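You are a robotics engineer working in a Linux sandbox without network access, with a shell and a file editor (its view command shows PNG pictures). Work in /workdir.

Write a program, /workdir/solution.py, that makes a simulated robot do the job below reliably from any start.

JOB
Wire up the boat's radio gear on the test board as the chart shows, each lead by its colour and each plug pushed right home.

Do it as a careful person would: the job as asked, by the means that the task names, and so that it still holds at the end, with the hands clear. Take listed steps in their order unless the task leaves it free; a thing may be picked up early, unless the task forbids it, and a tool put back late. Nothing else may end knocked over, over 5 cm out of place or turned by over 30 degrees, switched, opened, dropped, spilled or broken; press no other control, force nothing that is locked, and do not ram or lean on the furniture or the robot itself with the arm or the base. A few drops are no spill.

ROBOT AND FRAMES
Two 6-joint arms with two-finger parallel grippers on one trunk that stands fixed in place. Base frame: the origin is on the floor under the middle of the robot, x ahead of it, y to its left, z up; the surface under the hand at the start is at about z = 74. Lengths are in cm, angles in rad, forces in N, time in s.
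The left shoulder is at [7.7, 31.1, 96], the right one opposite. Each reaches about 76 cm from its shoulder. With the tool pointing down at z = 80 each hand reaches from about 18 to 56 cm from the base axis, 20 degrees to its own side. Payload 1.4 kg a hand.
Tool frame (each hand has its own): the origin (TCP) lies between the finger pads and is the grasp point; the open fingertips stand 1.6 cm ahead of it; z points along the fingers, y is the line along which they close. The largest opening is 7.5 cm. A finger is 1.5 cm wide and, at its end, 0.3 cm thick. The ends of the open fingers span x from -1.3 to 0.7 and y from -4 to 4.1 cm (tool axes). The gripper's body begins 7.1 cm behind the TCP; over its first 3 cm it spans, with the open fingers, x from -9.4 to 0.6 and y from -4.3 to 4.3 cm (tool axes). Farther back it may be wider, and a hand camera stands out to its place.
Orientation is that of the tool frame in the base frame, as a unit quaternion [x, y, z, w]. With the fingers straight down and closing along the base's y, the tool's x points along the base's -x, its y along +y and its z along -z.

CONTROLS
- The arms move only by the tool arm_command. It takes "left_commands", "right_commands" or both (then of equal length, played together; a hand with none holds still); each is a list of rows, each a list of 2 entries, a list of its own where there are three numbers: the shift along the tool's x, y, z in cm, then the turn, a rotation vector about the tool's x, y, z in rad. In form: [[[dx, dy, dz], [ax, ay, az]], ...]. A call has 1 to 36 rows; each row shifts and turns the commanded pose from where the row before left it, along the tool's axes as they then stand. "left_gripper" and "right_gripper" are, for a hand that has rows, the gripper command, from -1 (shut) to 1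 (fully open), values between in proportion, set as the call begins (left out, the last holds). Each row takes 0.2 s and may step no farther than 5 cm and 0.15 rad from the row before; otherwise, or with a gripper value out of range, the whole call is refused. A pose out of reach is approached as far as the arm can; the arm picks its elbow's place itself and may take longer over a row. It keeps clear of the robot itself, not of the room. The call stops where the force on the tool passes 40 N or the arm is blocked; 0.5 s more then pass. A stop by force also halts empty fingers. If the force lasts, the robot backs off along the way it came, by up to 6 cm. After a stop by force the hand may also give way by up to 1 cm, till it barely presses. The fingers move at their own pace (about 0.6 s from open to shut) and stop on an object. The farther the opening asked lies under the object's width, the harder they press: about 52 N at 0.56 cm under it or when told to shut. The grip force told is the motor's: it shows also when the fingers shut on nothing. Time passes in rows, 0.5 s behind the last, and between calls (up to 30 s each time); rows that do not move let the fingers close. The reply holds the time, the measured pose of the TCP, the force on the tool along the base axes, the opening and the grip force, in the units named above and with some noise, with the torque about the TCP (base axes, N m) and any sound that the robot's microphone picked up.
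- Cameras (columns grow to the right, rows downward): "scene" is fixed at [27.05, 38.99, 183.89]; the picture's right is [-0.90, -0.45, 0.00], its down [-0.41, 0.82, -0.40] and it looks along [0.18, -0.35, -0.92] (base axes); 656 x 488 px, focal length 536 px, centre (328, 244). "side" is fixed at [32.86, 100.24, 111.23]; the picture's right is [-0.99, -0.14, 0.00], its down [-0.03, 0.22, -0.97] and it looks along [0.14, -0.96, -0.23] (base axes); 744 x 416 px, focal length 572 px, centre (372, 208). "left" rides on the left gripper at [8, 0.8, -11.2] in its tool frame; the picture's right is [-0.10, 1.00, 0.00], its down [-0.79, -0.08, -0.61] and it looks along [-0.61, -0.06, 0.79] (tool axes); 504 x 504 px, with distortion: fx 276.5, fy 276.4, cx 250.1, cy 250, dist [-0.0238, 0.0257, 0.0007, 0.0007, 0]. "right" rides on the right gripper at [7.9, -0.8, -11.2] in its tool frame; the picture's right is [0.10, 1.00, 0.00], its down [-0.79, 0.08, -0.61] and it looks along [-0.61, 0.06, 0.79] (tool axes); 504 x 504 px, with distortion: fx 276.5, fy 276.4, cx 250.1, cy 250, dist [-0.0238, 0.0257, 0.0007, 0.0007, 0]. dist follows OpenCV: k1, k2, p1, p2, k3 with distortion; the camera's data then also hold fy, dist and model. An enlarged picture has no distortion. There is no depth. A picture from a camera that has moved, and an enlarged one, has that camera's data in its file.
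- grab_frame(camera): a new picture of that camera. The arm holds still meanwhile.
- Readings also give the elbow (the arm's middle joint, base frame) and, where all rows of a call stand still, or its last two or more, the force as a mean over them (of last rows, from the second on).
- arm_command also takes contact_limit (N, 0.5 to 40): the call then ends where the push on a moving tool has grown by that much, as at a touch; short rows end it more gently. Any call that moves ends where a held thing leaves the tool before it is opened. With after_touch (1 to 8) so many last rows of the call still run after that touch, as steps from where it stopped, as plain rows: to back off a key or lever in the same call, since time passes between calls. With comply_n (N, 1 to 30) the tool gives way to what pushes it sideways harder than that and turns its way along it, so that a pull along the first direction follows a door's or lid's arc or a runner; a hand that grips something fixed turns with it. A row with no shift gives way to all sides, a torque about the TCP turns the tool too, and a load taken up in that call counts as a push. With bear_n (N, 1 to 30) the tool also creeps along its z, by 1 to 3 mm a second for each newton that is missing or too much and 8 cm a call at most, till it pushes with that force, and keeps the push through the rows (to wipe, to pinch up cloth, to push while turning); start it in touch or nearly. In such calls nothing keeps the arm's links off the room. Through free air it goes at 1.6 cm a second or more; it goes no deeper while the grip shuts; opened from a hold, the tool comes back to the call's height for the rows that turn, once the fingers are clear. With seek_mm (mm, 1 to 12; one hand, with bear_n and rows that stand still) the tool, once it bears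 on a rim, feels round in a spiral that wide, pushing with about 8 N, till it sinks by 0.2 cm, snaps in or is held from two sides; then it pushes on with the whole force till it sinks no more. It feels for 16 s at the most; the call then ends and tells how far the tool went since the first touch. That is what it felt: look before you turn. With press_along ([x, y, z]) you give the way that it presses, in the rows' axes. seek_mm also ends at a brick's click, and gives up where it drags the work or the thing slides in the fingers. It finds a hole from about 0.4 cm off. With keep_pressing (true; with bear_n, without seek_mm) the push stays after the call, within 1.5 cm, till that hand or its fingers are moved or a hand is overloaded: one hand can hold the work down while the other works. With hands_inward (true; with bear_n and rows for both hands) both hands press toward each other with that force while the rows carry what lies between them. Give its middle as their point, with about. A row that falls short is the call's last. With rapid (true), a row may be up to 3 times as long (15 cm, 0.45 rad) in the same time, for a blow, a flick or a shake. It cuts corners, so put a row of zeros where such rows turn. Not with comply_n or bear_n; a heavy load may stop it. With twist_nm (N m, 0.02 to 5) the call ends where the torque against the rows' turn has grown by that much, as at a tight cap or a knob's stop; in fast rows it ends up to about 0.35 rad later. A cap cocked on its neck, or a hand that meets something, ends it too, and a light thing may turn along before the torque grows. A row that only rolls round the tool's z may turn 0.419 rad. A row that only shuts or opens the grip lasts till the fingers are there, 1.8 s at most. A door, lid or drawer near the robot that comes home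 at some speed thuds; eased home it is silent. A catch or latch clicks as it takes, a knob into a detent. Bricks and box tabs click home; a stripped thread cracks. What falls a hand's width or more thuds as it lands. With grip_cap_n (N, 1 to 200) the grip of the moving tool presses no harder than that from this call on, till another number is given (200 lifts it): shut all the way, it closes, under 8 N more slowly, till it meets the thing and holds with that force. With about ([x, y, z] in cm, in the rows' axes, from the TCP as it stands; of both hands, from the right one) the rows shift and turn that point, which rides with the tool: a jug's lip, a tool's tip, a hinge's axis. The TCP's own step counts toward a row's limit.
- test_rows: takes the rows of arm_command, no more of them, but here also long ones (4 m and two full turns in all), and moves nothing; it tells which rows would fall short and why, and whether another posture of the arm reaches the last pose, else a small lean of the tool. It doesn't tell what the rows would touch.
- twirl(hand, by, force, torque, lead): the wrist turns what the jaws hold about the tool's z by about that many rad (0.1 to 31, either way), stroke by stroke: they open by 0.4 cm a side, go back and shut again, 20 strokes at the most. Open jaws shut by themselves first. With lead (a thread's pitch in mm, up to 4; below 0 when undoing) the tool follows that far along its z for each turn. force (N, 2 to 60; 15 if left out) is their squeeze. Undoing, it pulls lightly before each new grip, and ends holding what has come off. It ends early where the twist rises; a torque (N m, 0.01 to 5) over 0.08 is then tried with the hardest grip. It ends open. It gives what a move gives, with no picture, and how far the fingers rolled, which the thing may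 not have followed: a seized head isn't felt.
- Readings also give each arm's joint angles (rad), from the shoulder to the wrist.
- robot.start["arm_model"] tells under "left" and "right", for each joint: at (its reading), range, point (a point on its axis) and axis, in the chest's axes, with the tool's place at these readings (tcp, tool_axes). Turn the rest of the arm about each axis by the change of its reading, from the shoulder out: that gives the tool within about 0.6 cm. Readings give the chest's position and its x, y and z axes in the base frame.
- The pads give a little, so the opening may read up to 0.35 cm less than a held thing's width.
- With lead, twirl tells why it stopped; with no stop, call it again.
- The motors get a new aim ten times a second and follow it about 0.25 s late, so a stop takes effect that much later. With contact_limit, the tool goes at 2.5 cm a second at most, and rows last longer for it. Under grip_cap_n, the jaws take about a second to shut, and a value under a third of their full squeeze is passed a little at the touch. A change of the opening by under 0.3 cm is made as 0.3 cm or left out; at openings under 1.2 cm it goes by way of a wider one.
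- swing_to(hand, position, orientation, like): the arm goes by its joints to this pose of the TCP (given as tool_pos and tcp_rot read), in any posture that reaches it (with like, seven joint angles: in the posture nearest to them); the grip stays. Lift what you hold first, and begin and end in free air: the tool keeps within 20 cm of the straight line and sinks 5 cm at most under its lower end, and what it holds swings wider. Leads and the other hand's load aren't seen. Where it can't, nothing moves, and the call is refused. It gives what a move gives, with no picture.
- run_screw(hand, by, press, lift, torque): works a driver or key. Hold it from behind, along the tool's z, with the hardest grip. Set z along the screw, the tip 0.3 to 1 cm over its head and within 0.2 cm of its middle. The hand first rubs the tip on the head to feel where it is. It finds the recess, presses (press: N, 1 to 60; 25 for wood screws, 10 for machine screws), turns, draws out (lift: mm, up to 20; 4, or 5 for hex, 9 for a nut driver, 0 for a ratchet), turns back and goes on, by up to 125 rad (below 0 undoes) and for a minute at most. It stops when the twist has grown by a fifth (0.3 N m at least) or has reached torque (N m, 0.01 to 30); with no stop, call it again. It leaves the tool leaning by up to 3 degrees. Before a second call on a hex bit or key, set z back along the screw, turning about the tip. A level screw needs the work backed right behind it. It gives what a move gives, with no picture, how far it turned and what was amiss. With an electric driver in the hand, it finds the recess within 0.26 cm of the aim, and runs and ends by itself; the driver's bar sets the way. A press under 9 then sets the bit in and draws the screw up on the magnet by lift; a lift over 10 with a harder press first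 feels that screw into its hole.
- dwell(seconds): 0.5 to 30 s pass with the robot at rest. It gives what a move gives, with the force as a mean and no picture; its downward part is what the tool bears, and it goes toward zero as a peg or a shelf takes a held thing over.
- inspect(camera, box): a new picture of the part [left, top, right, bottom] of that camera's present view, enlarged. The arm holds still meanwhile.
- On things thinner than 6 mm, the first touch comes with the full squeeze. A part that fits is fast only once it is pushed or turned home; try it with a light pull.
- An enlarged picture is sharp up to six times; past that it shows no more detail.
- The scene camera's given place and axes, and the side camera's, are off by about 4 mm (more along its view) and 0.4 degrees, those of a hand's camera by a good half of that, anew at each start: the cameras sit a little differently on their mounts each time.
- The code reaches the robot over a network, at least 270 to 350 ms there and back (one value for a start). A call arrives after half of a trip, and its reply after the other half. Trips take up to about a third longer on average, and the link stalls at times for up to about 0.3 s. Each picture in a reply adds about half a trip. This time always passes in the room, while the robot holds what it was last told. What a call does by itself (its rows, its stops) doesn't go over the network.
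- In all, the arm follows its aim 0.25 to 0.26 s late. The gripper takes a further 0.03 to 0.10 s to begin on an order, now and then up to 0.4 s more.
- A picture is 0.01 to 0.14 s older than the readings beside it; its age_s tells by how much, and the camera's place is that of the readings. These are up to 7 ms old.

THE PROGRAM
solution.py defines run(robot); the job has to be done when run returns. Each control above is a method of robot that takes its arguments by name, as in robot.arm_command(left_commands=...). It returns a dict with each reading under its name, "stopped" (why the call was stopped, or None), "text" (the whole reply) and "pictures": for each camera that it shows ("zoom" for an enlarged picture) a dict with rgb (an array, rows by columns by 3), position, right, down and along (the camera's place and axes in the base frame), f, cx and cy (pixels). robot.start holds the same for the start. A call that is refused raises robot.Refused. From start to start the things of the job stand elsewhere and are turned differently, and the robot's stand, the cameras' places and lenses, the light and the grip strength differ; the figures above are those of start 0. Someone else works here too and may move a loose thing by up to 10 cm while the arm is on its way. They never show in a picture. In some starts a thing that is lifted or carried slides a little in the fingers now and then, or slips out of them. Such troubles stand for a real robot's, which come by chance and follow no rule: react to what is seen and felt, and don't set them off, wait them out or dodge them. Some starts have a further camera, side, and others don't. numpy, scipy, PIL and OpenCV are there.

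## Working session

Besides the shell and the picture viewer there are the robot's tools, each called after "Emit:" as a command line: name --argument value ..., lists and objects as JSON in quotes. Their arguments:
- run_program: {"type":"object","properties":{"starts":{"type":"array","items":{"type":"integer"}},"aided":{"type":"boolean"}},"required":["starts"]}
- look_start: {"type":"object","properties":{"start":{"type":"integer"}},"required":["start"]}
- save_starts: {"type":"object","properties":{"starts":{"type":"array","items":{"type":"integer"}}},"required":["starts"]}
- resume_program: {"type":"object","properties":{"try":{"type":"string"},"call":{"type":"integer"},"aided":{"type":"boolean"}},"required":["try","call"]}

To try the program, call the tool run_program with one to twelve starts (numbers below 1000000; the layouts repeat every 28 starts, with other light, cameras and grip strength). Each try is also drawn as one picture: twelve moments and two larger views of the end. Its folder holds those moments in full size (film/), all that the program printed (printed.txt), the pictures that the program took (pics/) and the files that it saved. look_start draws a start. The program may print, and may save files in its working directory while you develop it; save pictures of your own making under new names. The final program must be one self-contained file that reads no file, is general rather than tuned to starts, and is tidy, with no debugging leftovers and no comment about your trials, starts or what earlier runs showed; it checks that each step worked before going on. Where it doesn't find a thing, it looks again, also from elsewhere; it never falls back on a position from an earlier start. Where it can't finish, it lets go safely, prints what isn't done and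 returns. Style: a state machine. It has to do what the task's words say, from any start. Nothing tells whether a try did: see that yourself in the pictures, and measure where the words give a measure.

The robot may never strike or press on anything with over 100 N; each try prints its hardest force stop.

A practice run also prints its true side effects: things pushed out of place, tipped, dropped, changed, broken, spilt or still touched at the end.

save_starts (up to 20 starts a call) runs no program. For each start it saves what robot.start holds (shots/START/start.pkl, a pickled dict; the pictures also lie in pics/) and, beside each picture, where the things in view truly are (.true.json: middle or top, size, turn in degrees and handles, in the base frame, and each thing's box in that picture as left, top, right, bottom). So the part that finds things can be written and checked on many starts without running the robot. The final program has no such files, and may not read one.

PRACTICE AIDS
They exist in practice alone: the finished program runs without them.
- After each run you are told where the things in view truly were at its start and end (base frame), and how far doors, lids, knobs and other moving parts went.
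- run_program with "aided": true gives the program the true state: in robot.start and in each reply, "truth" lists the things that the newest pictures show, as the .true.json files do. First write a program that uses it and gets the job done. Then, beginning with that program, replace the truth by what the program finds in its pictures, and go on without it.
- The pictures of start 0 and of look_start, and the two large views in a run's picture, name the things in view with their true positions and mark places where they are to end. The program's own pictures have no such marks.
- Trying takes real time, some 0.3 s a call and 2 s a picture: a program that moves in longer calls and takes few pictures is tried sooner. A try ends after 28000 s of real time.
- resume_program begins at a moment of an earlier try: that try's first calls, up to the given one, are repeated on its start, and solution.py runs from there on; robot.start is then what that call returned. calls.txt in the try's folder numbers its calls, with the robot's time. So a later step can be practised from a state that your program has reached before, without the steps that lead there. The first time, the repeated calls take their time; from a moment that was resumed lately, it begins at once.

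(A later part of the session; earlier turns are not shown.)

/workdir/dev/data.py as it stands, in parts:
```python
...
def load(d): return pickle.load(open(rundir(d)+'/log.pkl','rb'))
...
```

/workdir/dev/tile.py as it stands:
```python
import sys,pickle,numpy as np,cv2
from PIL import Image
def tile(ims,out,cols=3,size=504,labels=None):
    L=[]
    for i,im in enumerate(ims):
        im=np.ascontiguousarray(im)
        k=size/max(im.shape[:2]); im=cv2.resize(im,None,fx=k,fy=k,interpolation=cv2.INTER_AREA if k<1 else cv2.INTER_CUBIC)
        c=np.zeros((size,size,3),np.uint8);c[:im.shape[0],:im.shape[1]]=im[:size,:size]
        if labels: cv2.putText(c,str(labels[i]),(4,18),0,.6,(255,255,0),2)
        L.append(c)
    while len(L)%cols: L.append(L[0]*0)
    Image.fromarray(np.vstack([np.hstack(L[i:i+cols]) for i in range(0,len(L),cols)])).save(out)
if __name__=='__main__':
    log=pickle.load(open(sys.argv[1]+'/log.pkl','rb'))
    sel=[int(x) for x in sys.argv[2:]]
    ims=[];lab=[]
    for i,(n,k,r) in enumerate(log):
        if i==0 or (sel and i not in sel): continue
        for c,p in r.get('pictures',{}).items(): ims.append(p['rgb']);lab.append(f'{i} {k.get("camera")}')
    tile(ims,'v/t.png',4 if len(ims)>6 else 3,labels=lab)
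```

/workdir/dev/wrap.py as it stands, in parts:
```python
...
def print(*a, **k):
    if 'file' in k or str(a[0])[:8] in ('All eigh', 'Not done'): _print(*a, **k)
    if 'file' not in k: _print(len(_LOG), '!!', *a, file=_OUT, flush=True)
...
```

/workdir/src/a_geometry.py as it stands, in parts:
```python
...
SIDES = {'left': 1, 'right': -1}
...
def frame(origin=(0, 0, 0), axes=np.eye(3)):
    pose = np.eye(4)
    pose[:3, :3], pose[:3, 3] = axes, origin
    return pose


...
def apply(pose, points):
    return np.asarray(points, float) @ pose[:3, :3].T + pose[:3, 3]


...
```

```bash
cd /workdir; python - <<'E'
import pickle,numpy as np,re,gc,collections
for run in ('029_start4','029_start2','029_start3','029_start6'):
    L=pickle.load(open(f'runs/{run}/log.pkl','rb'))
    for i,(n,k,r) in enumerate(L):
        ls=[l for l in r.get('text','').split('\n') if not re.match(r'(time_s|left_|right_|chest|heard)',l) and n in('arm_command','swing_to')]
        ls=[l for l in ls if l.strip()]
        if ls and n=='arm_command': print(run[-1],i,' | '.join(ls)[:200], r['left_tool_pos'] if 'left' in ls[0] else r['right_tool_pos'])
    del L;gc.collect()
E
python dev/tile.py runs/029_start4 321 476 490
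```

```text
4 3 left joints allow a turn about the tool's z of: [2.618, -1.571] | right joints allow a turn about the tool's z of: [2.094, -2.269] [28.63, 18.87, 101.32]
4 8 right joints allow a turn about the tool's z of: [0.524, -3.665] [31.18, -35.39, 82.97]
4 9 right joints allow a turn about the tool's z of: [0.524, -3.665] [31.32, -35.84, 80.24]
4 11 right joints allow a turn about the tool's z of: [0.524, -3.665] [31.18, -36.39, 77.78]
4 12 right joints allow a turn about the tool's z of: [0.524, -3.665] [30.8, -36.34, 75.67]
4 13 right joints allow a turn about the tool's z of: [0.524, -3.665] [31.01, -36.34, 75.66]
4 14 right joints allow a turn about the tool's z of: [0.524, -3.665] [30.15, -36.27, 78.5]
4 15 right joints allow a turn about the tool's z of: [0.524, -3.665] [30.89, -36.38, 84.58]
4 16 right joints allow a turn about the tool's z of: [0.698, -3.491] [30.24, -38.52, 84.78]
4 17 right joints allow a turn about the tool's z of: [0.698, -3.491] [30.68, -41.94, 83.93]
4 18 right joints allow a turn about the tool's z of: [0.873, -3.316] [31.54, -45.78, 83.21]
4 19 right joints allow a turn about the tool's z of: [0.873, -3.316] [32.17, -49.28, 82.34]
4 20 right joints allow a turn about the tool's z of: [1.047, -3.316] [32.49, -50.48, 81.96]
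4 21 right joints allow a turn about the tool's z of: [1.047, -3.142] [34.48, -51.98, 75.79]
4 22 right joints allow a turn about the tool's z of: [1.047, -3.142] [34.51, -52.01, 75.77]
4 23 right joints allow a turn about the tool's z of: [1.047, -3.142] [34.6, -51.89, 89.38]
4 26 left joints allow a turn about the tool's z of: [2.793, -1.396] | right joints allow a turn about the tool's z of: [2.443, -1.92] [27.57, 13.92, 100.47]
4 31 right joints allow a turn about the tool's z of: [2.793, -1.396] [38.09, 7.36, 83.41]
4 32 right joints allow a turn about the tool's z of: [2.793, -1.396] [38.38, 7.32, 80.62]
4 34 right joints allow a turn about the tool's z of: [2.793, -1.396] [38.18, 7.56, 77.69]
4 35 right joints allow a turn about the tool's z of: [2.793, -1.396] [38.22, 8.01, 77.97]
4 36 right joints allow a turn about the tool's z of: [2.793, -1.396] [38.29, 8.34, 75.9]
4 37 right joints allow a turn about the tool's z of: [2.793, -1.396] [38.14, 8.46, 75.9]
4 38 right joints allow a turn about the tool's z of: [2.793, -1.396] [37.58, 7.9, 76.42]
4 40 right joints allow a turn about the tool's z of: [1.396, -2.793] [39.08, -3.87, 83.55]
4 44 left joints allow a turn about the tool's z of: [2.094, -2.094] [49.79, 12.04, 88.12]
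4 45 left joints allow a turn about the tool's z of: [2.094, -2.094] [49.74, 12.38, 83.24]
4 46 right joints allow a turn about the tool's z of: [1.396, -2.793] [40.43, -4.11, 79.57]
4 48 right joints allow a turn about the tool's z of: [1.396, -2.793] [43.58, -3.91, 79.66]
4 50 right joints allow a turn about the tool's z of: [1.396, -2.793] [43.38, -3.83, 79.29]
4 51 right joints allow a turn about the tool's z of: [1.396, -2.618] [43.75, -3.78, 78.93]
4 52 left joints allow a turn about the tool's z of: [2.094, -2.094] | right joints allow a turn about the tool's z of: [1.396, -2.618] [49.71, 12.41, 83.2]
4 53 right joints allow a turn about the tool's z of: [1.396, -2.793] [40.7, -4.59, 77.49]
4 55 right joints allow a turn about the tool's z of: [1.396, -2.793] [43.65, -3.61, 80.33]
4 56 right joints allow a turn about the tool's z of: [1.396, -2.793] [43.57, -3.83, 80.32]
4 57 right joints allow a turn about the tool's z of: [1.396, -2.793] [43.3, -3.95, 80.28]
4 58 right joints allow a turn about the tool's z of: [1.396, -2.793] [43.37, -3.92, 80.37]
4 59 right joints allow a turn about the tool's z of: [1.396, -2.793] [43.01, -4.31, 79.93]
4 60 right joints allow a turn about the tool's z of: [1.396, -2.793] [43.06, -4.16, 79.74]
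4 62 right joints allow a turn about the tool's z of: [1.396, -2.618] [43.73, -4.22, 79.54]
4 63 left joints allow a turn about the tool's z of: [2.094, -2.094] | right joints allow a turn about the tool's z of: [1.396, -2.618] [49.76, 12.34, 83.24]
4 64 right joints allow a turn about the tool's z of: [1.396, -2.618] [45.04, -4.1, 79.15]
4 65 right joints allow a turn about the tool's z of: [1.396, -2.618] [45.12, -4.23, 79.15]
4 66 right joints allow a turn about the tool's z of: [1.396, -2.793] [41.78, -3.87, 92.14]
4 67 left joints allow a turn about the tool's z of: [2.094, -2.094] [50.34, 12.05, 92.1]
4 70 left joints allow a turn about the tool's z of: [2.967, -1.396] | right joints allow a turn about the tool's z of: [2.443, -1.92] [27.64, 12.06, 101.5]
4 74 left joints allow a turn about the tool's z of: [2.967, -1.396] [27.6, 12.07, 101.44]
4 75 left joints allow a turn about the tool's z of: [2.967, -1.396] [27.63, 12.05, 101.45]
4 78 left joints allow a turn about the tool's z of: [2.967, -1.222] | right joints allow a turn about the tool's z of: [2.443, -1.92] [27.19, 11.64, 101.35]
4 83 left joints allow a turn about the tool's z of: [2.094, -1.92] [35.91, -28.19, 80.85]
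4 84 left joints allow a turn about the tool's z of: [2.094, -1.92] [35.89, -28.44, 79.52]
4 86 left joints allow a turn about the tool's z of: [2.094, -1.92] [35.77, -29.9, 81.86]
4 87 left joints allow a turn about the tool's z of: [2.094, -1.92] [35.79, -29.98, 81.23]
4 88 left joints allow a turn about the tool's z of: [2.094, -1.92] [35.51, -29.56, 79.78]
4 89 left joints allow a turn about the tool's z of: [2.094, -1.92] [35.52, -29.61, 77.54]
4 90 left joints allow a turn about the tool's z of: [2.094, -1.92] [35.51, -29.63, 77.5]
4 91 left joints allow a turn about the tool's z of: [2.094, -1.92] [35.78, -29.69, 77.5]
4 92 left joints allow a turn about the tool's z of: [2.094, -1.92] [35.58, -29.17, 77.99]
4 94 left joints allow a turn about the tool's z of: [2.793, -1.396] [38.82, 0.69, 83.22]
4 98 right joints allow a turn about the tool's z of: [2.094, -2.094] [49.58, -14.01, 88.41]
4 99 right joints allow a turn about the tool's z of: [2.094, -2.094] [49.51, -14.47, 82.77]
4 100 left joints allow a turn about the tool's z of: [2.793, -1.222] [40.0, 1.03, 79.8]
4 102 left joints allow a turn about the tool's z of: [2.793, -1.396] [42.76, 0.37, 80.35]
4 103 left joints allow a turn about the tool's z of: [2.793, -1.396] [42.92, -0.04, 80.4]
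4 104 left joints allow a turn about the tool's z of: [2.793, -1.396] [42.58, 0.48, 79.94]
4 106 left joints allow a turn about the tool's z of: [2.793, -1.396] [42.77, 0.43, 80.08]
4 107 left joints allow a turn about the tool's z of: [2.793, -1.396] [43.33, 0.51, 80.04]
4 108 left joints allow a turn about the tool's z of: [2.793, -1.396] | right joints allow a turn about the tool's z of: [2.094, -2.094] [44.29, 0.42, 80.01]
4 109 left joints allow a turn about the tool's z of: [2.793, -1.396] [44.32, 0.46, 80.0]
4 110 left joints allow a turn about the tool's z of: [2.793, -1.396] [44.4, 0.42, 80.07]
4 111 left joints allow a turn about the tool's z of: [2.793, -1.396] [41.26, -0.1, 93.55]
4 112 right joints allow a turn about the tool's z of: [2.094, -2.094] [50.13, -14.25, 92.25]
4 115 left joints allow a turn about the tool's z of: [2.967, -1.222] | right joints allow a turn about the tool's z of: [2.443, -1.92] [27.28, 11.67, 103.25]
4 120 right joints allow a turn about the tool's z of: [3.316, -1.047] [32.6, -13.04, 82.8]
4 121 right joints allow a turn about the tool's z of: [3.316, -1.047] [32.43, -12.85, 80.1]
4 123 right joints allow a turn about the tool's z of: [3.316, -0.873] [32.38, -12.33, 77.45]
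4 124 right joints allow a turn about the tool's z of: [3.316, -0.873] [32.35, -12.29, 75.5]
4 125 right joints allow a turn about the tool's z of: [3.316, -0.873] [32.14, -12.2, 75.5]
4 126 right joints allow a turn about the tool's z of: [3.316, -0.873] [31.64, -12.49, 78.0]
4 128 right joints allow a turn about the tool's z of: [1.571, -2.618] [39.2, -9.79, 84.76]
4 132 left joints allow a turn about the tool's z of: [2.094, -2.094] [49.7, 5.42, 87.57]
4 133 left joints allow a turn about the tool's z of: [2.094, -2.094] [50.43, 5.61, 83.54]
4 134 right joints allow a turn about the tool's z of: [1.571, -2.618] [40.15, -9.13, 79.02]
4 136 right joints allow a turn about the tool's z of: [1.571, -2.618] [43.76, -8.8, 79.62]
4 137 right joints allow a turn about the tool's z of: [1.571, -2.618] [43.26, -9.06, 79.34]
4 139 right joints allow a turn about the tool's z of: [1.571, -2.618] [43.2, -9.41, 79.2]
4 140 right joints allow a turn about the tool's z of: [1.571, -2.618] [43.25, -9.11, 79.3]
4 141 right joints allow a turn about the tool's z of: [1.571, -2.618] [44.03, -9.25, 79.04]
4 142 left joints allow a turn about the tool's z of: [2.094, -2.094] | right joints allow a turn about the tool's z of: [1.571, -2.618] [50.2, 5.87, 82.99]
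4 143 right joints allow a turn about the tool's z of: [1.571, -2.618] [44.84, -9.22, 78.9]
4 144 right joints allow a turn about the tool's z of: [1.571, -2.618] [44.98, -9.13, 78.98]
4 145 right joints allow a turn about the tool's z of: [1.571, -2.618] [41.21, -9.3, 92.15]
4 146 left joints allow a turn about the tool's z of: [2.094, -2.094] [51.13, 5.24, 93.61]
4 149 left joints allow a turn about the tool's z of: [2.967, -1.396] | right joints allow a turn about the tool's z of: [2.443, -1.92] [27.94, 12.05, 102.14]
4 154 right joints allow a turn about the tool's z of: [0.873, -3.491] [33.96, -41.31, 83.02]
4 155 right joints allow a turn about the tool's z of: [0.873, -3.491] [33.85, -41.88, 80.54]
4 157 right joints allow a turn about the tool's z of: [0.873, -3.491] [33.38, -41.97, 78.08]
4 158 right joints allow a turn about the tool's z of: [0.873, -3.316] [33.01, -42.18, 75.83]
4 159 right joints allow a turn about the tool's z of: [0.873, -3.316] [33.22, -42.26, 75.82]
4 160 right joints allow a turn about the tool's z of: [0.873, -3.316] [32.25, -42.01, 78.54]
4 162 right joints allow a turn about the tool's z of: [2.269, -1.92] [38.44, -33.36, 84.48]
4 166 left joints allow a turn about the tool's z of: [2.094, -2.094] [48.24, -11.83, 85.14]
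4 167 left joints allow a turn about the tool's z of: [2.094, -2.094] [49.24, -12.58, 84.49]
4 168 right joints allow a turn about the tool's z of: [2.269, -1.92] [41.34, -33.42, 79.39]
4 170 right joints allow a turn about the tool's z of: [2.269, -1.92] [44.38, -33.44, 79.24]
4 172 right joints allow a turn about the tool's z of: [2.269, -1.92] [44.55, -33.44, 79.33]
4 173 right joints allow a turn about the tool's z of: [2.269, -1.92] [44.48, -33.4, 79.2]
4 174 right joints allow a turn about the tool's z of: [2.269, -1.92] [44.65, -33.34, 78.74]
4 175 left joints allow a turn about the tool's z of: [2.094, -2.094] | right joints allow a turn about the tool's z of: [2.269, -1.92] [49.29, -12.28, 84.29]
4 176 left joints allow a turn about the tool's z of: [2.094, -2.094] | right joints allow a turn about the tool's z of: [2.269, -1.92] [49.62, -11.94, 84.33]
4 177 right joints allow a turn about the tool's z of: [2.269, -1.92] [40.92, -33.12, 79.9]
4 178 left joints allow a turn about the tool's z of: [2.094, -2.094] [49.87, -11.91, 90.64]
4 179 right joints allow a turn about the tool's z of: [2.269, -1.92] [40.56, -33.03, 84.72]
4 180 right joints allow a turn about the tool's z of: [2.443, -1.745] [40.05, -33.16, 84.43]
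4 181 right joints allow a turn about the tool's z of: [2.618, -1.571] [38.34, -32.83, 82.93]
4 182 right joints allow a turn about the tool's z of: [2.793, -1.396] [38.23, -32.75, 82.72]
4 183 right joints allow a turn about the tool's z of: [2.793, -1.396] [38.28, -32.71, 75.71]
4 184 right joints allow a turn about the tool's z of: [2.793, -1.396] [38.24, -32.66, 75.73]
4 185 right joints allow a turn about the tool's z of: [2.793, -1.396] [38.5, -32.67, 90.22]
4 188 left joints allow a turn about the tool's z of: [2.967, -1.396] | right joints allow a turn about the tool's z of: [2.443, -1.92] [27.44, 11.71, 101.43]
4 193 right joints allow a turn about the tool's z of: [2.094, -2.269] [38.65, -32.0, 83.17]
4 194 right joints allow a turn about the tool's z of: [2.094, -2.269] [38.27, -32.27, 80.84]
4 196 right joints allow a turn about the tool's z of: [1.92, -2.269] [38.11, -32.43, 77.9]
4 197 right joints allow a turn about the tool's z of: [1.92, -2.269] [38.17, -32.29, 75.61]
4 198 right joints allow a turn about the tool's z of: [1.92, -2.269] [38.29, -32.16, 75.64]
4 199 right joints allow a turn about the tool's z of: [1.92, -2.269] [37.28, -32.18, 78.24]
4 201 right joints allow a turn about the tool's z of: [2.269, -1.92] [42.5, -33.07, 85.24]
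4 205 left joints allow a turn about the tool's z of: [2.094, -2.094] [49.42, -11.76, 85.25]
4 206 left joints allow a turn about the tool's z of: [2.094, -2.094] [50.18, -12.13, 84.32]
4 207 right joints allow a turn about the tool's z of: [2.269, -1.92] [44.87, -33.72, 79.17]
4 209 right joints allow a turn about the tool's z of: [2.269, -1.92] [47.93, -33.74, 79.49]
4 210 right joints allow a turn about the tool's z of: [2.269, -1.92] [47.67, -33.45, 79.16]
4 212 right joints allow a turn about the tool's z of: [2.269, -1.92] [47.59, -33.21, 79.06]
4 213 right joints allow a turn about the tool's z of: [2.269, -1.92] [47.29, -33.21, 78.91]
4 214 right joints allow a turn about the tool's z of: [2.269, -1.92] [47.67, -33.23, 79.17]
4 215 right joints allow a turn about the tool's z of: [2.269, -1.92] [48.06, -33.05, 79.06]
4 216 left joints allow a turn about the tool's z of: [2.094, -2.094] | right joints allow a turn about the tool's z of: [2.269, -1.92] [50.42, -11.89, 84.38]
4 217 right joints allow a turn about the tool's z of: [2.269, -1.92] [49.3, -32.97, 78.92]
4 218 right joints allow a turn about the tool's z of: [2.269, -1.92] [49.53, -32.97, 79.09]
4 219 right joints allow a turn about the tool's z of: [2.269, -1.92] [45.83, -32.73, 92.93]
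4 220 left joints allow a turn about the tool's z of: [2.094, -2.094] [50.86, -12.61, 97.34]
4 223 left joints allow a turn about the tool's z of: [3.142, -1.222] | right joints allow a turn about the tool's z of: [2.618, -1.745] [26.89, 10.09, 101.41]
4 228 left joints allow a turn about the tool's z of: [2.443, -1.745] [35.72, 18.85, 83.06]
4 229 left joints allow a turn about the tool's z of: [2.443, -1.745] [35.56, 18.72, 80.64]
4 231 left joints allow a turn about the tool's z of: [2.443, -1.745] [35.32, 19.14, 78.81]
4 232 left joints allow a turn about the tool's z of: [2.443, -1.745] [35.11, 19.31, 78.21]
4 233 left joints allow a turn about the tool's z of: [2.443, -1.745] [35.18, 19.43, 76.38]
4 234 left joints allow a turn about the tool's z of: [2.443, -1.745] [35.19, 19.49, 76.36]
4 235 left joints allow a turn about the tool's z of: [2.443, -1.745] [34.83, 19.66, 79.16]
4 236 left joints allow a turn about the tool's z of: [3.142, -1.222] [23.56, 17.26, 102.67]
4 237 left joints allow a turn about the tool's z of: [2.967, -1.396] [23.22, 17.32, 102.14]
4 238 left joints allow a turn about the tool's z of: [2.793, -1.745] [22.89, 16.23, 99.79]
< truncated lines 153-1235 >
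...low a turn about the tool's z of: [1.92, -2.269] [60.66, -47.14, 83.77]
6 362 right joints allow a turn about the tool's z of: [1.745, -2.269] [60.67, -47.29, 80.8]
6 364 right joints allow a turn about the tool's z of: [1.92, -2.269] [60.46, -47.25, 77.97]
6 365 right joints allow a turn about the tool's z of: [1.745, -2.269] [60.3, -46.94, 77.66]
6 366 right joints allow a turn about the tool's z of: [1.745, -2.269] [60.33, -46.97, 75.62]
6 367 right joints allow a turn about the tool's z of: [1.745, -2.269] [60.41, -46.84, 75.6]
6 368 right joints allow a turn about the tool's z of: [1.92, -2.269] [59.52, -46.58, 75.85]
6 370 right joints allow a turn about the tool's z of: [1.92, -2.269] [43.48, -20.51, 83.87]
6 374 left joints allow a turn about the tool's z of: [2.094, -1.92] [50.82, -0.46, 86.28]
6 375 left joints allow a turn about the tool's z of: [2.094, -1.92] [51.68, -0.46, 83.41]
6 376 right joints allow a turn about the tool's z of: [1.92, -2.094] [46.03, -20.18, 78.81]
6 378 right joints allow a turn about the tool's z of: [1.92, -2.094] [48.95, -19.63, 79.04]
6 380 right joints allow a turn about the tool's z of: [1.92, -2.094] [47.89, -19.91, 78.13]
6 381 right joints allow a turn about the tool's z of: [1.92, -2.094] [48.49, -19.73, 78.43]
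6 382 right joints allow a turn about the tool's z of: [1.92, -2.094] [48.72, -19.7, 78.73]
6 383 right joints allow a turn about the tool's z of: [1.92, -2.094] [49.47, -19.62, 78.76]
6 384 left joints allow a turn about the tool's z of: [2.094, -1.92] | right joints allow a turn about the tool's z of: [1.92, -2.094] [51.11, 0.18, 82.5]
6 385 right joints allow a turn about the tool's z of: [1.92, -2.269] [50.35, -19.44, 78.39]
6 386 right joints allow a turn about the tool's z of: [1.92, -2.269] [50.46, -19.36, 78.5]
6 387 right joints allow a turn about the tool's z of: [1.92, -2.269] [47.45, -20.05, 92.8]
6 388 left joints allow a turn about the tool's z of: [2.094, -1.92] [51.82, -0.47, 94.72]
6 391 left joints allow a turn about the tool's z of: [3.316, -0.873] | right joints allow a turn about the tool's z of: [2.618, -1.571] [28.49, 4.03, 102.05]
6 396 right joints allow a turn about the tool's z of: [1.396, -2.793] [31.48, -20.85, 82.83]
6 397 right joints allow a turn about the tool's z of: [1.396, -2.967] [31.7, -20.96, 80.24]
6 399 right joints allow a turn about the tool's z of: [1.745, -2.618] [31.84, -21.52, 77.48]
6 400 right joints allow a turn about the tool's z of: [1.745, -2.618] [31.42, -21.15, 77.53]
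6 401 right joints allow a turn about the tool's z of: [1.745, -2.443] [31.48, -21.12, 75.52]
6 402 right joints allow a turn about the tool's z of: [1.745, -2.443] [31.59, -21.09, 75.52]
6 403 right joints allow a turn about the tool's z of: [1.745, -2.443] [31.4, -21.13, 78.39]
6 404 right joints allow a turn about the tool's z of: [1.745, -2.443] [34.44, -20.81, 82.65]
6 405 right joints allow a turn about the tool's z of: [1.745, -2.618] [35.49, -20.56, 84.57]
6 406 right joints allow a turn about the tool's z of: [1.396, -2.793] [36.6, -18.09, 84.55]
6 407 right joints allow a turn about the tool's z of: [1.222, -2.967] [37.62, -15.95, 83.97]
6 408 right joints allow a turn about the tool's z of: [0.873, -3.316] [38.62, -13.93, 83.46]
6 409 right joints allow a turn about the tool's z of: [0.698, -3.491] [39.75, -11.8, 82.99]
6 410 right joints allow a turn about the tool's z of: [0.524, -3.665] [40.94, -9.64, 82.46]
6 411 right joints allow a turn about the tool's z of: [0.349, -3.84] [41.71, -8.27, 82.14]
6 412 right joints allow a turn about the tool's z of: [0.349, -3.84] [41.9, -7.99, 75.76]
6 413 right joints allow a turn about the tool's z of: [0.349, -3.84] [41.77, -8.04, 75.67]
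6 414 right joints allow a turn about the tool's z of: [0.349, -3.84] [41.76, -8.04, 88.92]
6 417 left joints allow a turn about the tool's z of: [3.316, -0.873] | right joints allow a turn about the tool's z of: [2.618, -1.571] [28.1, 4.75, 101.5]
6 422 right joints allow a turn about the tool's z of: [2.269, -2.094] [30.69, -18.82, 82.77]
6 423 right joints allow a turn about the tool's z of: [2.269, -2.094] [30.82, -18.83, 80.45]
6 425 right joints allow a turn about the tool's z of: [1.92, -2.443] [31.28, -19.24, 77.65]
6 426 right joints allow a turn about the tool's z of: [1.92, -2.443] [31.31, -19.59, 77.64]
6 427 right joints allow a turn about the tool's z of: [1.92, -2.443] [31.12, -19.66, 75.53]
6 428 right joints allow a turn about the tool's z of: [1.92, -2.443] [31.25, -19.59, 75.54]
6 429 right joints allow a turn about the tool's z of: [1.92, -2.443] [31.11, -19.72, 78.34]
6 430 right joints allow a turn about the tool's z of: [1.92, -2.443] [34.17, -18.75, 82.82]
6 431 right joints allow a turn about the tool's z of: [1.92, -2.269] [35.3, -19.79, 84.37]
6 432 right joints allow a turn about the tool's z of: [2.269, -1.92] [36.13, -22.3, 84.36]
6 433 right joints allow a turn about the tool's z of: [2.618, -1.571] [37.59, -24.8, 84.03]
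6 434 right joints allow a turn about the tool's z of: [2.967, -1.222] [39.49, -27.19, 83.42]
6 435 right joints allow a turn about the tool's z of: [3.142, -1.047] [40.98, -29.67, 82.82]
6 436 right joints allow a turn about the tool's z of: [3.491, -0.698] [42.65, -32.18, 82.38]
6 437 right joints allow a turn about the tool's z of: [3.665, -0.524] [43.55, -33.86, 82.1]
6 438 right joints allow a turn about the tool's z of: [3.665, -0.524] [44.05, -33.65, 75.69]
6 439 right joints allow a turn about the tool's z of: [3.665, -0.524] [44.05, -33.62, 75.64]
6 440 right joints allow a turn about the tool's z of: [3.665, -0.524] [43.93, -33.6, 89.29]
6 443 left joints allow a turn about the tool's z of: [3.316, -0.873] | right joints allow a turn about the tool's z of: [2.618, -1.571] [28.01, 4.65, 101.63]
6 448 right joints allow a turn about the tool's z of: [1.571, -2.793] [31.34, -31.57, 82.81]
6 449 right joints allow a turn about the tool's z of: [1.571, -2.793] [31.06, -31.73, 80.43]
6 451 right joints allow a turn about the tool's z of: [1.571, -2.793] [30.92, -31.88, 77.74]
6 452 right joints allow a turn about the tool's z of: [1.571, -2.793] [30.84, -31.91, 75.55]
6 453 right joints allow a turn about the tool's z of: [1.571, -2.793] [30.85, -31.94, 75.51]
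6 454 right joints allow a turn about the tool's z of: [1.571, -2.793] [30.96, -31.9, 75.52]
6 455 right joints allow a turn about the tool's z of: [1.571, -2.793] [30.09, -31.95, 78.74]
6 456 right joints allow a turn about the tool's z of: [1.571, -2.793] [31.17, -31.93, 84.75]
6 457 right joints allow a turn about the tool's z of: [1.396, -2.967] [31.47, -31.61, 84.97]
6 458 right joints allow a turn about the tool's z of: [1.047, -3.142] [32.38, -31.08, 84.3]
6 459 right joints allow a turn about the tool's z of: [0.873, -3.491] [33.27, -30.64, 83.75]
6 460 right joints allow a turn about the tool's z of: [0.698, -3.665] [34.15, -30.19, 83.28]
6 461 right joints allow a turn about the tool's z of: [0.349, -3.84] [35.12, -29.86, 82.69]
6 462 right joints allow a turn about the tool's z of: [0.175, -4.014] [36.07, -29.61, 82.13]
6 463 right joints allow a turn about the tool's z of: [0.175, -4.014] [36.39, -29.6, 81.89]
6 464 right joints allow a turn about the tool's z of: [0.175, -4.014] [36.84, -29.22, 75.67]
6 465 right joints allow a turn about the tool's z of: [0.175, -4.014] [36.84, -29.22, 75.63]
6 466 right joints allow a turn about the tool's z of: [0.175, -4.014] [36.91, -29.26, 89.89]
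6 469 left joints allow a turn about the tool's z of: [3.316, -0.873] | right joints allow a turn about the tool's z of: [2.618, -1.571] [27.95, 4.57, 101.53]
6 474 right joints allow a turn about the tool's z of: [4.014, -0.175] [35.45, -31.23, 82.8]
6 475 right joints allow a turn about the tool's z of: [4.014, -0.175] [35.6, -30.96, 80.37]
6 477 right joints allow a turn about the tool's z of: [4.014, -0.175] [35.36, -30.88, 77.5]
6 478 right joints allow a turn about the tool's z of: [4.014, -0.175] [35.37, -30.88, 75.44]
6 479 right joints allow a turn about the tool's z of: [4.014, -0.175] [35.24, -30.88, 75.41]
6 480 right joints allow a turn about the tool's z of: [4.014, -0.175] [34.64, -30.7, 78.06]
6 482 right joints allow a turn about the tool's z of: [2.269, -1.92] [45.09, -28.99, 84.67]
6 486 left joints allow a turn about the tool's z of: [2.094, -1.92] [52.15, -9.4, 88.58]
6 487 left joints allow a turn about the tool's z of: [2.094, -1.92] [52.66, -9.18, 83.31]
6 488 right joints allow a turn about the tool's z of: [2.269, -1.92] [47.93, -28.84, 78.86]
6 490 right joints allow a turn about the tool's z of: [2.094, -1.92] [50.95, -28.24, 78.78]
6 492 right joints allow a turn about the tool's z of: [2.094, -1.92] [50.66, -28.24, 78.68]
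6 493 right joints allow a turn about the tool's z of: [2.094, -1.92] [51.09, -28.11, 78.7]
6 494 left joints allow a turn about the tool's z of: [2.094, -1.92] | right joints allow a turn about the tool's z of: [2.094, -1.92] [52.66, -8.99, 82.85]
6 495 right joints allow a turn about the tool's z of: [2.094, -1.92] [51.89, -27.96, 78.63]
6 496 right joints allow a turn about the tool's z of: [2.094, -1.92] [51.96, -27.94, 78.7]
6 497 right joints allow a turn about the tool's z of: [2.094, -1.92] [48.35, -28.31, 92.52]
6 498 left joints allow a turn about the tool's z of: [2.094, -1.92] [53.09, -9.59, 92.22]
6 501 left joints allow a turn about the tool's z of: [3.316, -0.873] | right joints allow a turn about the tool's z of: [2.618, -1.571] [28.4, 3.94, 102.05]
6 506 left joints allow a turn about the tool's z of: [0.175, -0.873] | right joints allow a turn about the tool's z of: [2.443, -1.92] [32.01, -6.89, 104.19]
6 511 right joints allow a turn about the tool's z of: [1.222, -2.967] [30.46, 8.05, 83.35]
6 512 right joints allow a turn about the tool's z of: [1.222, -2.967] [30.75, 8.1, 80.22]
6 514 right joints allow a turn about the tool's z of: [1.047, -3.142] [30.79, 8.24, 77.49]
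6 515 right joints allow a turn about the tool's z of: [1.047, -3.142] [30.66, 8.02, 75.85]
6 516 right joints allow a turn about the tool's z of: [1.047, -3.142] [30.72, 8.3, 75.87]
6 517 right joints allow a turn about the tool's z of: [1.047, -3.142] [30.48, 6.95, 76.35]
6 518 right joints allow a turn about the tool's z of: [1.047, -2.967] [33.55, 8.19, 81.56]
6 519 right joints allow a turn about the tool's z of: [1.222, -2.967] [34.9, 8.53, 84.41]
6 520 right joints allow a turn about the tool's z of: [1.396, -2.618] [35.02, 7.33, 83.27]
6 521 right joints allow a turn about the tool's z of: [1.745, -2.443] [35.56, 6.61, 82.51]
6 522 right joints allow a turn about the tool's z of: [1.92, -2.094] [36.36, 6.22, 82.12]
6 523 right joints allow a turn about the tool's z of: [2.269, -1.92] [37.2, 5.79, 81.79]
6 524 right joints allow a turn about the tool's z of: [2.443, -1.571] [37.89, 5.37, 81.52]
6 525 right joints allow a turn about the tool's z of: [2.618, -1.396] [38.47, 5.11, 81.4]
6 526 right joints allow a turn about the tool's z of: [2.618, -1.396] [39.29, 5.8, 76.58]
6 527 right joints allow a turn about the tool's z of: [2.618, -1.396] [39.37, 5.8, 76.53]
6 528 right joints allow a turn about the tool's z of: [2.618, -1.396] [39.39, 5.56, 88.85]
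6 531 left joints allow a turn about the tool's z of: [3.316, -0.873] | right joints allow a turn about the tool's z of: [2.618, -1.571] [27.8, 4.83, 101.29]
6 536 left joints allow a turn about the tool's z of: [3.316, -0.873] [31.4, 3.67, 83.59]
6 537 left joints allow a turn about the tool's z of: [3.316, -0.873] [31.64, 3.99, 80.74]
6 539 left joints allow a turn about the tool's z of: [3.142, -1.047] [31.63, 4.24, 78.03]
6 540 left joints allow a turn about the tool's z of: [3.142, -1.047] [31.47, 4.47, 75.74]
6 541 left joints allow a turn about the tool's z of: [3.142, -1.047] [31.63, 4.23, 75.74]
6 542 left joints allow a turn about the tool's z of: [3.142, -1.047] [30.91, 5.07, 77.65]
6 543 left joints allow a turn about the tool's z of: [3.142, -1.047] [34.29, 4.86, 82.34]
6 544 left joints allow a turn about the tool's z of: [3.142, -1.047] [35.16, 5.28, 83.93]
6 545 left joints allow a turn about the tool's z of: [3.316, -0.873] [35.81, 5.06, 84.56]
6 546 left joints allow a turn about the tool's z of: [3.491, -0.698] [36.62, 5.29, 84.59]
6 547 left joints allow a turn about the tool's z of: [3.665, -0.524] [37.19, 5.65, 84.05]
6 548 left joints allow a turn about the tool's z of: [3.84, -0.349] [37.81, 6.08, 83.48]
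6 549 left joints allow a turn about the tool's z of: [4.014, -0.175] [38.45, 6.41, 82.91]
6 550 left joints allow a turn about the tool's z of: [4.014, -0.175] [38.94, 6.89, 82.51]
6 551 left joints allow a turn about the tool's z of: [4.014, 0.0] [39.65, 7.04, 76.14]
6 552 left joints allow a turn about the tool's z of: [4.014, 0.0] [39.7, 7.13, 76.05]
6 553 left joints allow a turn about the tool's z of: [4.014, 0.0] [39.94, 7.13, 89.16]
6 556 left joints allow a turn about the tool's z of: [3.316, -0.873] | right joints allow a turn about the tool's z of: [2.618, -1.571] [28.35, 4.05, 101.67]
6 561 left joints allow a turn about the tool's z of: [3.142, -1.047] [32.08, 5.45, 83.51]
6 562 left joints allow a turn about the tool's z of: [3.142, -1.047] [31.71, 5.44, 80.49]
6 564 left joints allow a turn about the tool's z of: [3.142, -1.047] [31.85, 5.16, 77.92]
6 565 left joints allow a turn about the tool's z of: [3.142, -1.047] [31.76, 5.4, 75.7]
6 566 left joints allow a turn about the tool's z of: [3.142, -1.047] [31.8, 5.65, 75.7]
6 567 left joints allow a turn about the tool's z of: [3.142, -1.047] [31.24, 6.27, 77.62]
6 568 left joints allow a turn about the tool's z of: [2.967, -1.047] [34.83, 5.94, 82.35]
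6 569 left joints allow a turn about the tool's z of: [3.142, -1.047] [35.53, 6.15, 83.92]
6 570 left joints allow a turn about the tool's z of: [3.316, -0.873] [36.37, 5.75, 84.65]
6 571 left joints allow a turn about the tool's z of: [3.491, -0.698] [37.08, 5.97, 84.49]
6 572 left joints allow a turn about the tool's z of: [3.665, -0.524] [37.65, 6.16, 83.93]
6 573 left joints allow a turn about the tool's z of: [3.84, -0.349] [38.29, 6.38, 83.34]
6 574 left joints allow a turn about the tool's z of: [3.84, -0.175] [38.91, 6.76, 82.77]
6 575 left joints allow a turn about the tool's z of: [4.014, -0.175] [39.57, 7.11, 82.45]
6 576 left joints allow a turn about the tool's z of: [4.014, 0.0] [39.98, 7.17, 76.11]
6 577 left joints allow a turn about the tool's z of: [4.014, 0.0] [39.93, 7.22, 76.01]
6 578 left joints allow a turn about the tool's z of: [4.014, 0.0] [40.01, 7.36, 89.1]
6 581 left joints allow a turn about the tool's z of: [3.316, -0.873] | right joints allow a turn about the tool's z of: [2.618, -1.571] [29.02, 4.45, 101.75]
6 584 left joints allow a turn about the tool's z of: [3.316, -0.873] [29.04, 4.45, 101.74]
6 586 right joints allow a turn about the tool's z of: [2.618, -1.571] [34.88, -41.92, 100.91]
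```

View /workdir/v/t.png

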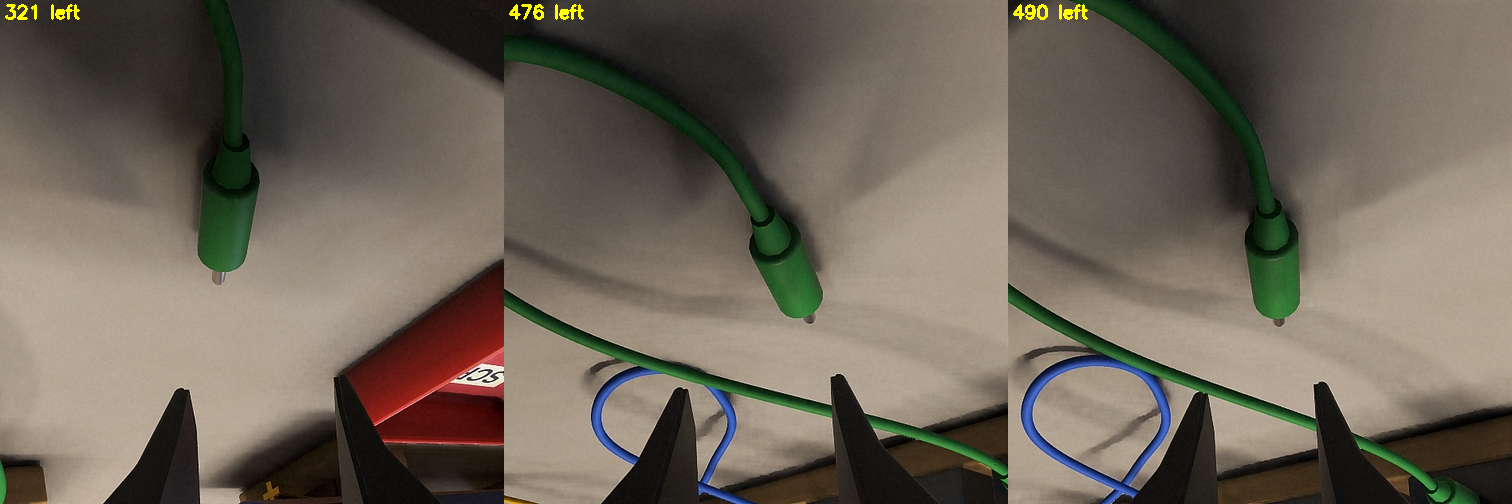

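```bash
cd /workdir; cat > dev/odd.py <<'E'
"""odd.py RUN... : unusual reply lines (out of reach etc.)"""
import pickle,sys,re,gc,numpy as np
sys.path.insert(0,'/workdir/dev')
exec(open('/workdir/src/a_geometry.py').read())
np.set_printoptions(precision=1,suppress=True)
for run in sys.argv[1:]:
    L=pickle.load(open(f'/workdir/runs/{run}/log.pkl','rb'));k_=0
    for i,(n,k,r) in enumerate(L):
        for l in r.get('text','').split('\n'):
            if 'out of reach' in l and k_<6:
                k_+=1;h=l.split()[0];T=frame(r[h+'_tool_pos'],Rotation.from_quat(r[h+'_tcp_rot']).as_matrix())
                print(run,i,l[:170],'cam',apply(T,[8,0,-11.2]),'wrist',apply(T,[-4.4,0,-16.63]))
    del L;gc.collect()
E
python dev/odd.py 029_start4 029_start2 029_start3 029_start6 028_start2 028_start3 028_start4| head -20
```

```text
029_start4 322 left hand out of reach, approached as far as the arm can: row 2 (row 2: the arm would meet the robot's body; short by 0.5 cm and 0.0 rad) cam [19.4  3.8 84.4] wrist [25.1  6.8 96.3]
029_start4 323 left hand out of reach, approached as far as the arm can: row 1 (row 1: the arm would meet the robot's body; short by 0.7 cm and 0.0 rad) cam [19.4  3.8 84.4] wrist [25.1  6.9 96.3]
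029_start4 324 left hand out of reach, approached as far as the arm can: row 1 (row 1: the arm would meet the robot's body; short by 0.8 cm and 0.017 rad) cam [19.4  3.8 84.4] wrist [25.1  6.9 96.3]
029_start4 325 left hand out of reach, approached as far as the arm can: row 1 (row 1: the arm would meet the robot's body; short by 0.6 cm and 0.0 rad) cam [19.4  3.8 84.4] wrist [25.1  6.9 96.3]
029_start4 338 left hand out of reach, approached as far as the arm can: row 2 (row 2: the arm would meet the robot's body; short by 0.7 cm and 0.0 rad) cam [19.5  4.2 84. ] wrist [25.   7.4 96. ]
029_start4 339 left hand out of reach, approached as far as the arm can: row 1 (row 1: the arm would meet the robot's body; short by 0.5 cm and 0.0 rad) cam [19.5  4.2 84. ] wrist [25.   7.4 96. ]
029_start2 331 left hand out of reach, approached as far as the arm can: row 3 (row 3: the arm would meet the other arm; short by 1.4 cm and 0.017 rad) cam [23.  -7.4 88.9] wrist [31.  -8.  99.8]
029_start2 332 left hand out of reach, approached as far as the arm can: row 1 (row 1: the arm would meet the other arm; short by 1.8 cm and 0.017 rad) cam [23.  -7.4 88.9] wrist [31.  -8.1 99.8]
028_start2 252 right hand out of reach, approached as far as the arm can: row 2 (row 2: the arm would meet the robot's body; short by 0.6 cm and 0.0 rad) cam [ 17.1 -29.1  87.3] wrist [ 22.7 -31.2  99.4]
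028_start2 254 right hand out of reach, approached as far as the arm can: row 1 (row 1: the arm would meet the robot's body; short by 0.8 cm and 0.017 rad) cam [ 17.2 -29.1  87.3] wrist [ 22.7 -31.2  99.5]
028_start2 256 right hand out of reach, approached as far as the arm can: row 1 (row 1: the arm would meet the robot's body; short by 1.0 cm and 0.052 rad) cam [ 17.2 -29.1  87.3] wrist [ 22.7 -31.2  99.5]
028_start2 258 right hand out of reach, approached as far as the arm can: row 1 (row 1: the arm would meet the robot's body; short by 1.3 cm and 0.035 rad) cam [ 17.2 -29.1  87.3] wrist [ 22.7 -31.2  99.5]
028_start2 262 right hand out of reach, approached as far as the arm can: row 10 (row 10: the arm would meet the other arm; short by 1.3 cm and 0.0 rad) cam [16.9 -9.6 96. ] wrist [ 23.4 -12.7 107.5]
028_start2 265 right hand out of reach, approached as far as the arm can: row 4 (row 4: the arm would meet the robot's body; short by 1.3 cm and 0.017 rad) cam [  5.5 -24.2  99.1] wrist [ 10.2 -29.  110.9]
028_start4 160 right hand out of reach, approached as far as the arm can: row 2 (row 2: the arm would meet the robot's body; short by 0.6 cm and 0.0 rad) cam [ 21.6 -26.3  88.7] wrist [ 19.5 -17.1  98.4]
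028_start4 287 left hand out of reach, approached as far as the arm can: row 3 (row 3: the arm would meet the robot's body; short by 0.5 cm and 0.0 rad) cam [18.4  2.2 86.4] wrist [27.2 -3.9 94.7]
028_start4 537 left hand out of reach, approached as far as the arm can: row 1 (row 1: the arm would meet the robot's body; short by 0.4 cm and 0.0 rad) cam [31.7 -7.  88.6] wrist [ 21.5 -10.   97. ]
028_start4 540 left hand out of reach, approached as far as the arm can: row 4 (row 4: the arm would meet the robot's body; short by 0.5 cm and 0.0 rad) cam [31.1 -5.9 91.4] wrist [21.1 -9.  99.9]
028_start4 548 left hand out of reach, approached as far as the arm can: row 15 (row 15: joint 4 at its end (1 is at the shoulder); short by 1.9 cm and 0.0 rad) cam [ 31.7  -6.3 104.3] wrist [ 21.6  -9.4 112.8]
```

```bash
cd /workdir; cat > dev/poses.py <<'E'
"""poses.py RUN... : cache of slim logs (no pictures) in runs/RUN/slim.pkl"""
import pickle,sys,gc,os
def slim(run):
    f=f'/workdir/runs/{run}/slim.pkl'
    if not os.path.exists(f):
        L=pickle.load(open(f'/workdir/runs/{run}/log.pkl','rb'))
        pickle.dump([(n,k,{a:b for a,b in r.items() if a not in('pictures','arm_model')}) for n,k,r in L],open(f,'wb'));del L;gc.collect()
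    return pickle.load(open(f,'rb'))
E
python - <<'E'
import sys,numpy as np;sys.path.insert(0,'/workdir/dev')
from poses import slim
exec(open('/workdir/src/a_geometry.py').read())
np.set_printoptions(precision=1,suppress=True)
rows=[]
for run in ['028_start%d'%i for i in(2,3,4,5)]+['029_start%d'%i for i in(2,3,4,6)]:
    for i,(n,k,r) in enumerate(slim(run)):
        if n!='arm_command':continue
        for h in SIDES:
            if h+'_commands' not in k: continue
            T=frame(r[h+'_tool_pos'],Rotation.from_quat(r[h+'_tcp_rot']).as_matrix());c=apply(T,[8,0,-11.2])
            bad=h+" hand out of reach" in r['text'] and "robot's body" in r['text']
            if c[0]<21 and c[2]<90: rows.append((run,i,h,bad,c,np.degrees(np.arctan2(-T[1,0],-T[0,0]))))
last=None
for r in sorted(rows,key=lambda r:(r[0],r[1])):
    if last is None or np.linalg.norm(r[4]-last[4])>2.5 or r[3]!=last[3]: print(r[0][:3]+r[0][-1],r[1],r[2][0],'BAD' if r[3] else '',r[4],round(r[5]));last=r
E
```

```text
0282 11 r  [ 21.  -20.1  82.6] -56
0282 201 r  [ 20.4 -19.   88.4] -44
0282 203 r  [ 19.9 -18.   85.7] -40
0282 246 r  [ 16.7 -28.6  89.1] -17
0282 252 r BAD [ 17.1 -29.1  87.3] -17
0282 263 r  [16.6 -3.  88.1] -34
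0282 297 l  [ 20.7 -14.6  87. ] -35
0282 298 l  [ 20.8 -14.6  84. ] -35
0282 301 l  [ 20.1 -14.6  81. ] -31
0282 372 l  [20.3  8.9 82.5] 31
0282 407 l  [20.8  5.  82.7] 23
0282 460 r  [ 18.5 -50.4  88.1] 33
0282 480 r  [ 20.7 -20.7  84.7] -30
0282 518 r  [ 18.6 -19.7  87.8] 45
0282 519 r  [ 18.5 -19.8  84.6] 45
0282 521 r  [ 18.1 -20.2  88.7] 45
0282 536 r  [ 18.1 -15.9  87.7] 45
0282 537 r BAD [ 18.1 -15.8  86.5] 45
0282 538 r  [ 18.  -15.8  86.4] 45
0284 171 l  [19.6 -5.4 89.9] -73
0284 172 l  [19.9 -5.4 86.8] -74
0284 184 r  [20.8 -6.1 89.2] -64
0284 283 l  [18.8  3.7 89.4] -36
0284 285 l  [18.1  2.7 87.1] -37
0284 287 l BAD [18.4  2.2 86.4] -37
0284 288 l  [18.4  2.1 86.4] -37
0284 318 l  [20.5 -9.1 87. ] -69
0284 319 l  [20.3 -8.8 84.1] -68
0284 322 l  [ 18.7 -10.3  82.6] -63
0284 516 r  [ 19.3 -11.8  86.4] 78
0284 517 r  [ 19.3 -11.8  83.6] 79
0284 556 l  [19.8  6.1 86.2] 5
0284 557 l  [20.5  5.9 83.6] 6
0284 561 l  [19.4  5.3 79.9] 8
0284 563 l  [19.   5.9 82.7] 7
0284 590 l  [18.8  2.2 88.4] -59
0284 620 r  [ 19.6 -25.8  88.8] -16
0285 299 r  [ 20.8 -14.6  82.4] 36
0292 333 l  [20.7 -8.4 81.9] -11
0292 472 r  [ 20.6 -25.1  88.7] -53
0292 473 r  [ 20.6 -25.   86. ] -54
0292 475 r  [ 20.7 -24.2  82.6] -54
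0292 478 r  [ 20.8 -24.2  80.1] -54
0292 479 r  [ 20.1 -24.3  83.9] -53
0294 319 l  [19.6  4.2 87. ] 36
0294 322 l BAD [19.4  3.8 84.4] 35
0294 326 l  [19.4  3.8 84.3] 35
0294 335 l  [19.8  4.4 87. ] 36
0294 336 l  [19.8  4.5 84.1] 36
0294 338 l BAD [19.5  4.2 84. ] 36
0294 342 l  [19.5  4.1 84. ] 36
0294 352 r  [19.5  8.9 87.5] 31
0294 355 r  [19.8 10.2 84.2] 29
0294 358 r  [19.8  9.8 89.9] 29
0294 446 r  [ 20.9 -27.7  83.1] 61
0294 474 l  [20.6 21.4 86.3] -40
0294 488 l  [19.3 19.1 86.3] -28
0294 491 l  [19.9 19.4 82.5] -29
0296 403 r  [ 20.9 -21.   87.3] 0
0296 427 r  [ 20.9 -21.2  84.6] 10
0296 429 r  [ 20.7 -21.3  87.3] 10
0296 512 r  [20.5  5.9 89.1] 13
0296 514 r  [20.3  7.6 86.4] 4
0296 539 l  [20.8  1.8 86.2] 12
```

```bash
cd /workdir; awk '($1>=149 && $1<=165)||($1>=188&&$1<=203)' runs/029_start4/dev.txt | grep -E ' (gate|refit|board|view|hover) ' | sed -E 's/  +/ /g' | cut -c1-200; grep -h ' gate ' runs/029_start*/dev.txt | sed -E 's/  +/ /g; s/\[ /[/g' | awk '{x=$4; gsub(/\[/,"",x); if (x>1.2||x<-1.2||$3<0.5) print}'; cat dev/gate1.py; python dev/tile.py runs/029_start4 163 169 202 208
```

```text
150 view left 0.84
151 view right 0.75
151 board [ 47.84 -10.62] 0.22 skews [ 0.39 0.8 0.17 -1.54 3.36 0.16] [-0.01 -0.46 0.27 -2.01 -0.61 1.74]
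156 hover 0.86 [-0.4 -0.15 0.22] [2.19 0.71]
163 refit [0.49 0.48 0.49 0.49 0.49 0.49 0.49 0.49 0.49 0.49 0.49 0.5 0.49 0.49 0.5 0.49 0.49 0.49 0.49 0.49 0.49]
163 gate 0.50 [-0.23 0.26 -0.35] [-1.06 -1.68 -1.66]
189 view left 0.84
190 view right 0.82
190 board [ 49.03 -10.32] 5.00 skews [ 0.5 1.03 0.22 -0.97 4.56 0.13] [ 0.07 -0.68 0.54 -2.86 -1.46 0.28]
195 hover 0.87 [-0.24 -0.12 -0.28] [-2.07 -0.15]
202 refit [0.51 0.51 0.51 0.51 0.51 0.51 0.51 0.51 0.51 0.51 0.5 0.51 0.52 0.5 0.51 0.51 0.4 0.51 0.51 0.4 0.5 ]
202 gate 0.52 [-0.72 0.78 -0.07] [-1.02 -1.64 -2.29]
137 gate 0.65 [-0.25 -0.31 0.32] [1.15 -1. 1.11]
300 gate 0.63 [-0.31 -0.16 0.41] [-0.09 -0.88 0.72]
352 gate 0.60 [-0.13 -0.08 0.32] [0.37 0.27 0.39]
388 gate 0.56 [-0.16 0.13 0.19] [0.69 -0.74 0.61]
42 gate 0.65 [-0.71 0.74 -0.13] [1.66 1.76 1.38]
109 gate 0.64 [-0.41 0.46 0.3 ] [1.73 1.5 -0.35]
325 gate 0.58 [-0.4 0.75 0.53] [1.16 1.4 -1.05]
405 gate 0.60 [-0.25 0.54 0.29] [1.12 1.43 0.16]
163 gate 0.50 [-0.23 0.26 -0.35] [-1.06 -1.68 -1.66]
202 gate 0.52 [-0.72 0.78 -0.07] [-1.02 -1.64 -2.29]
409 gate 0.52 [-0.11 -1.03 -0.41] [1.47 0.56 2.57]
449 gate 0.51 [-0.17 -0.59 -0.41] [-0.53 0.74 0.69]
371 gate 0.64 [-0.42 -0.05 0.22] [-0.4 0.89 -0.5 ]
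483 gate 0.67 [-0.08 -0.02 0.23] [-0.04 0.66 -0.06]
import sys;sys.path.insert(0,'/workdir/dev')
from replay import *
G=current();G['dev']=lambda *a:None;np=G['np'];ims=[];lab=[]
for arg in sys.argv[1:]:
    run,ns=arg.split(':')
    for rec in pickle.load(open(f'/tmp/slim_{run}_fit_board.pkl','rb')):
        if str(rec[0]) in ns.split(','):
            r,im,v=refit(G,rec,1.3);print(run,rec[0],r);ims.append(im[:340]);lab.append(str(rec[0]))
from PIL import Image
ims=[np.array(Image.fromarray(i).resize((756,510),Image.LANCZOS)) for i in ims]
Image.fromarray(np.vstack([np.hstack(ims[i:i+2]) for i in range(0,len(ims),2)])).save('/workdir/v/t.png')
```

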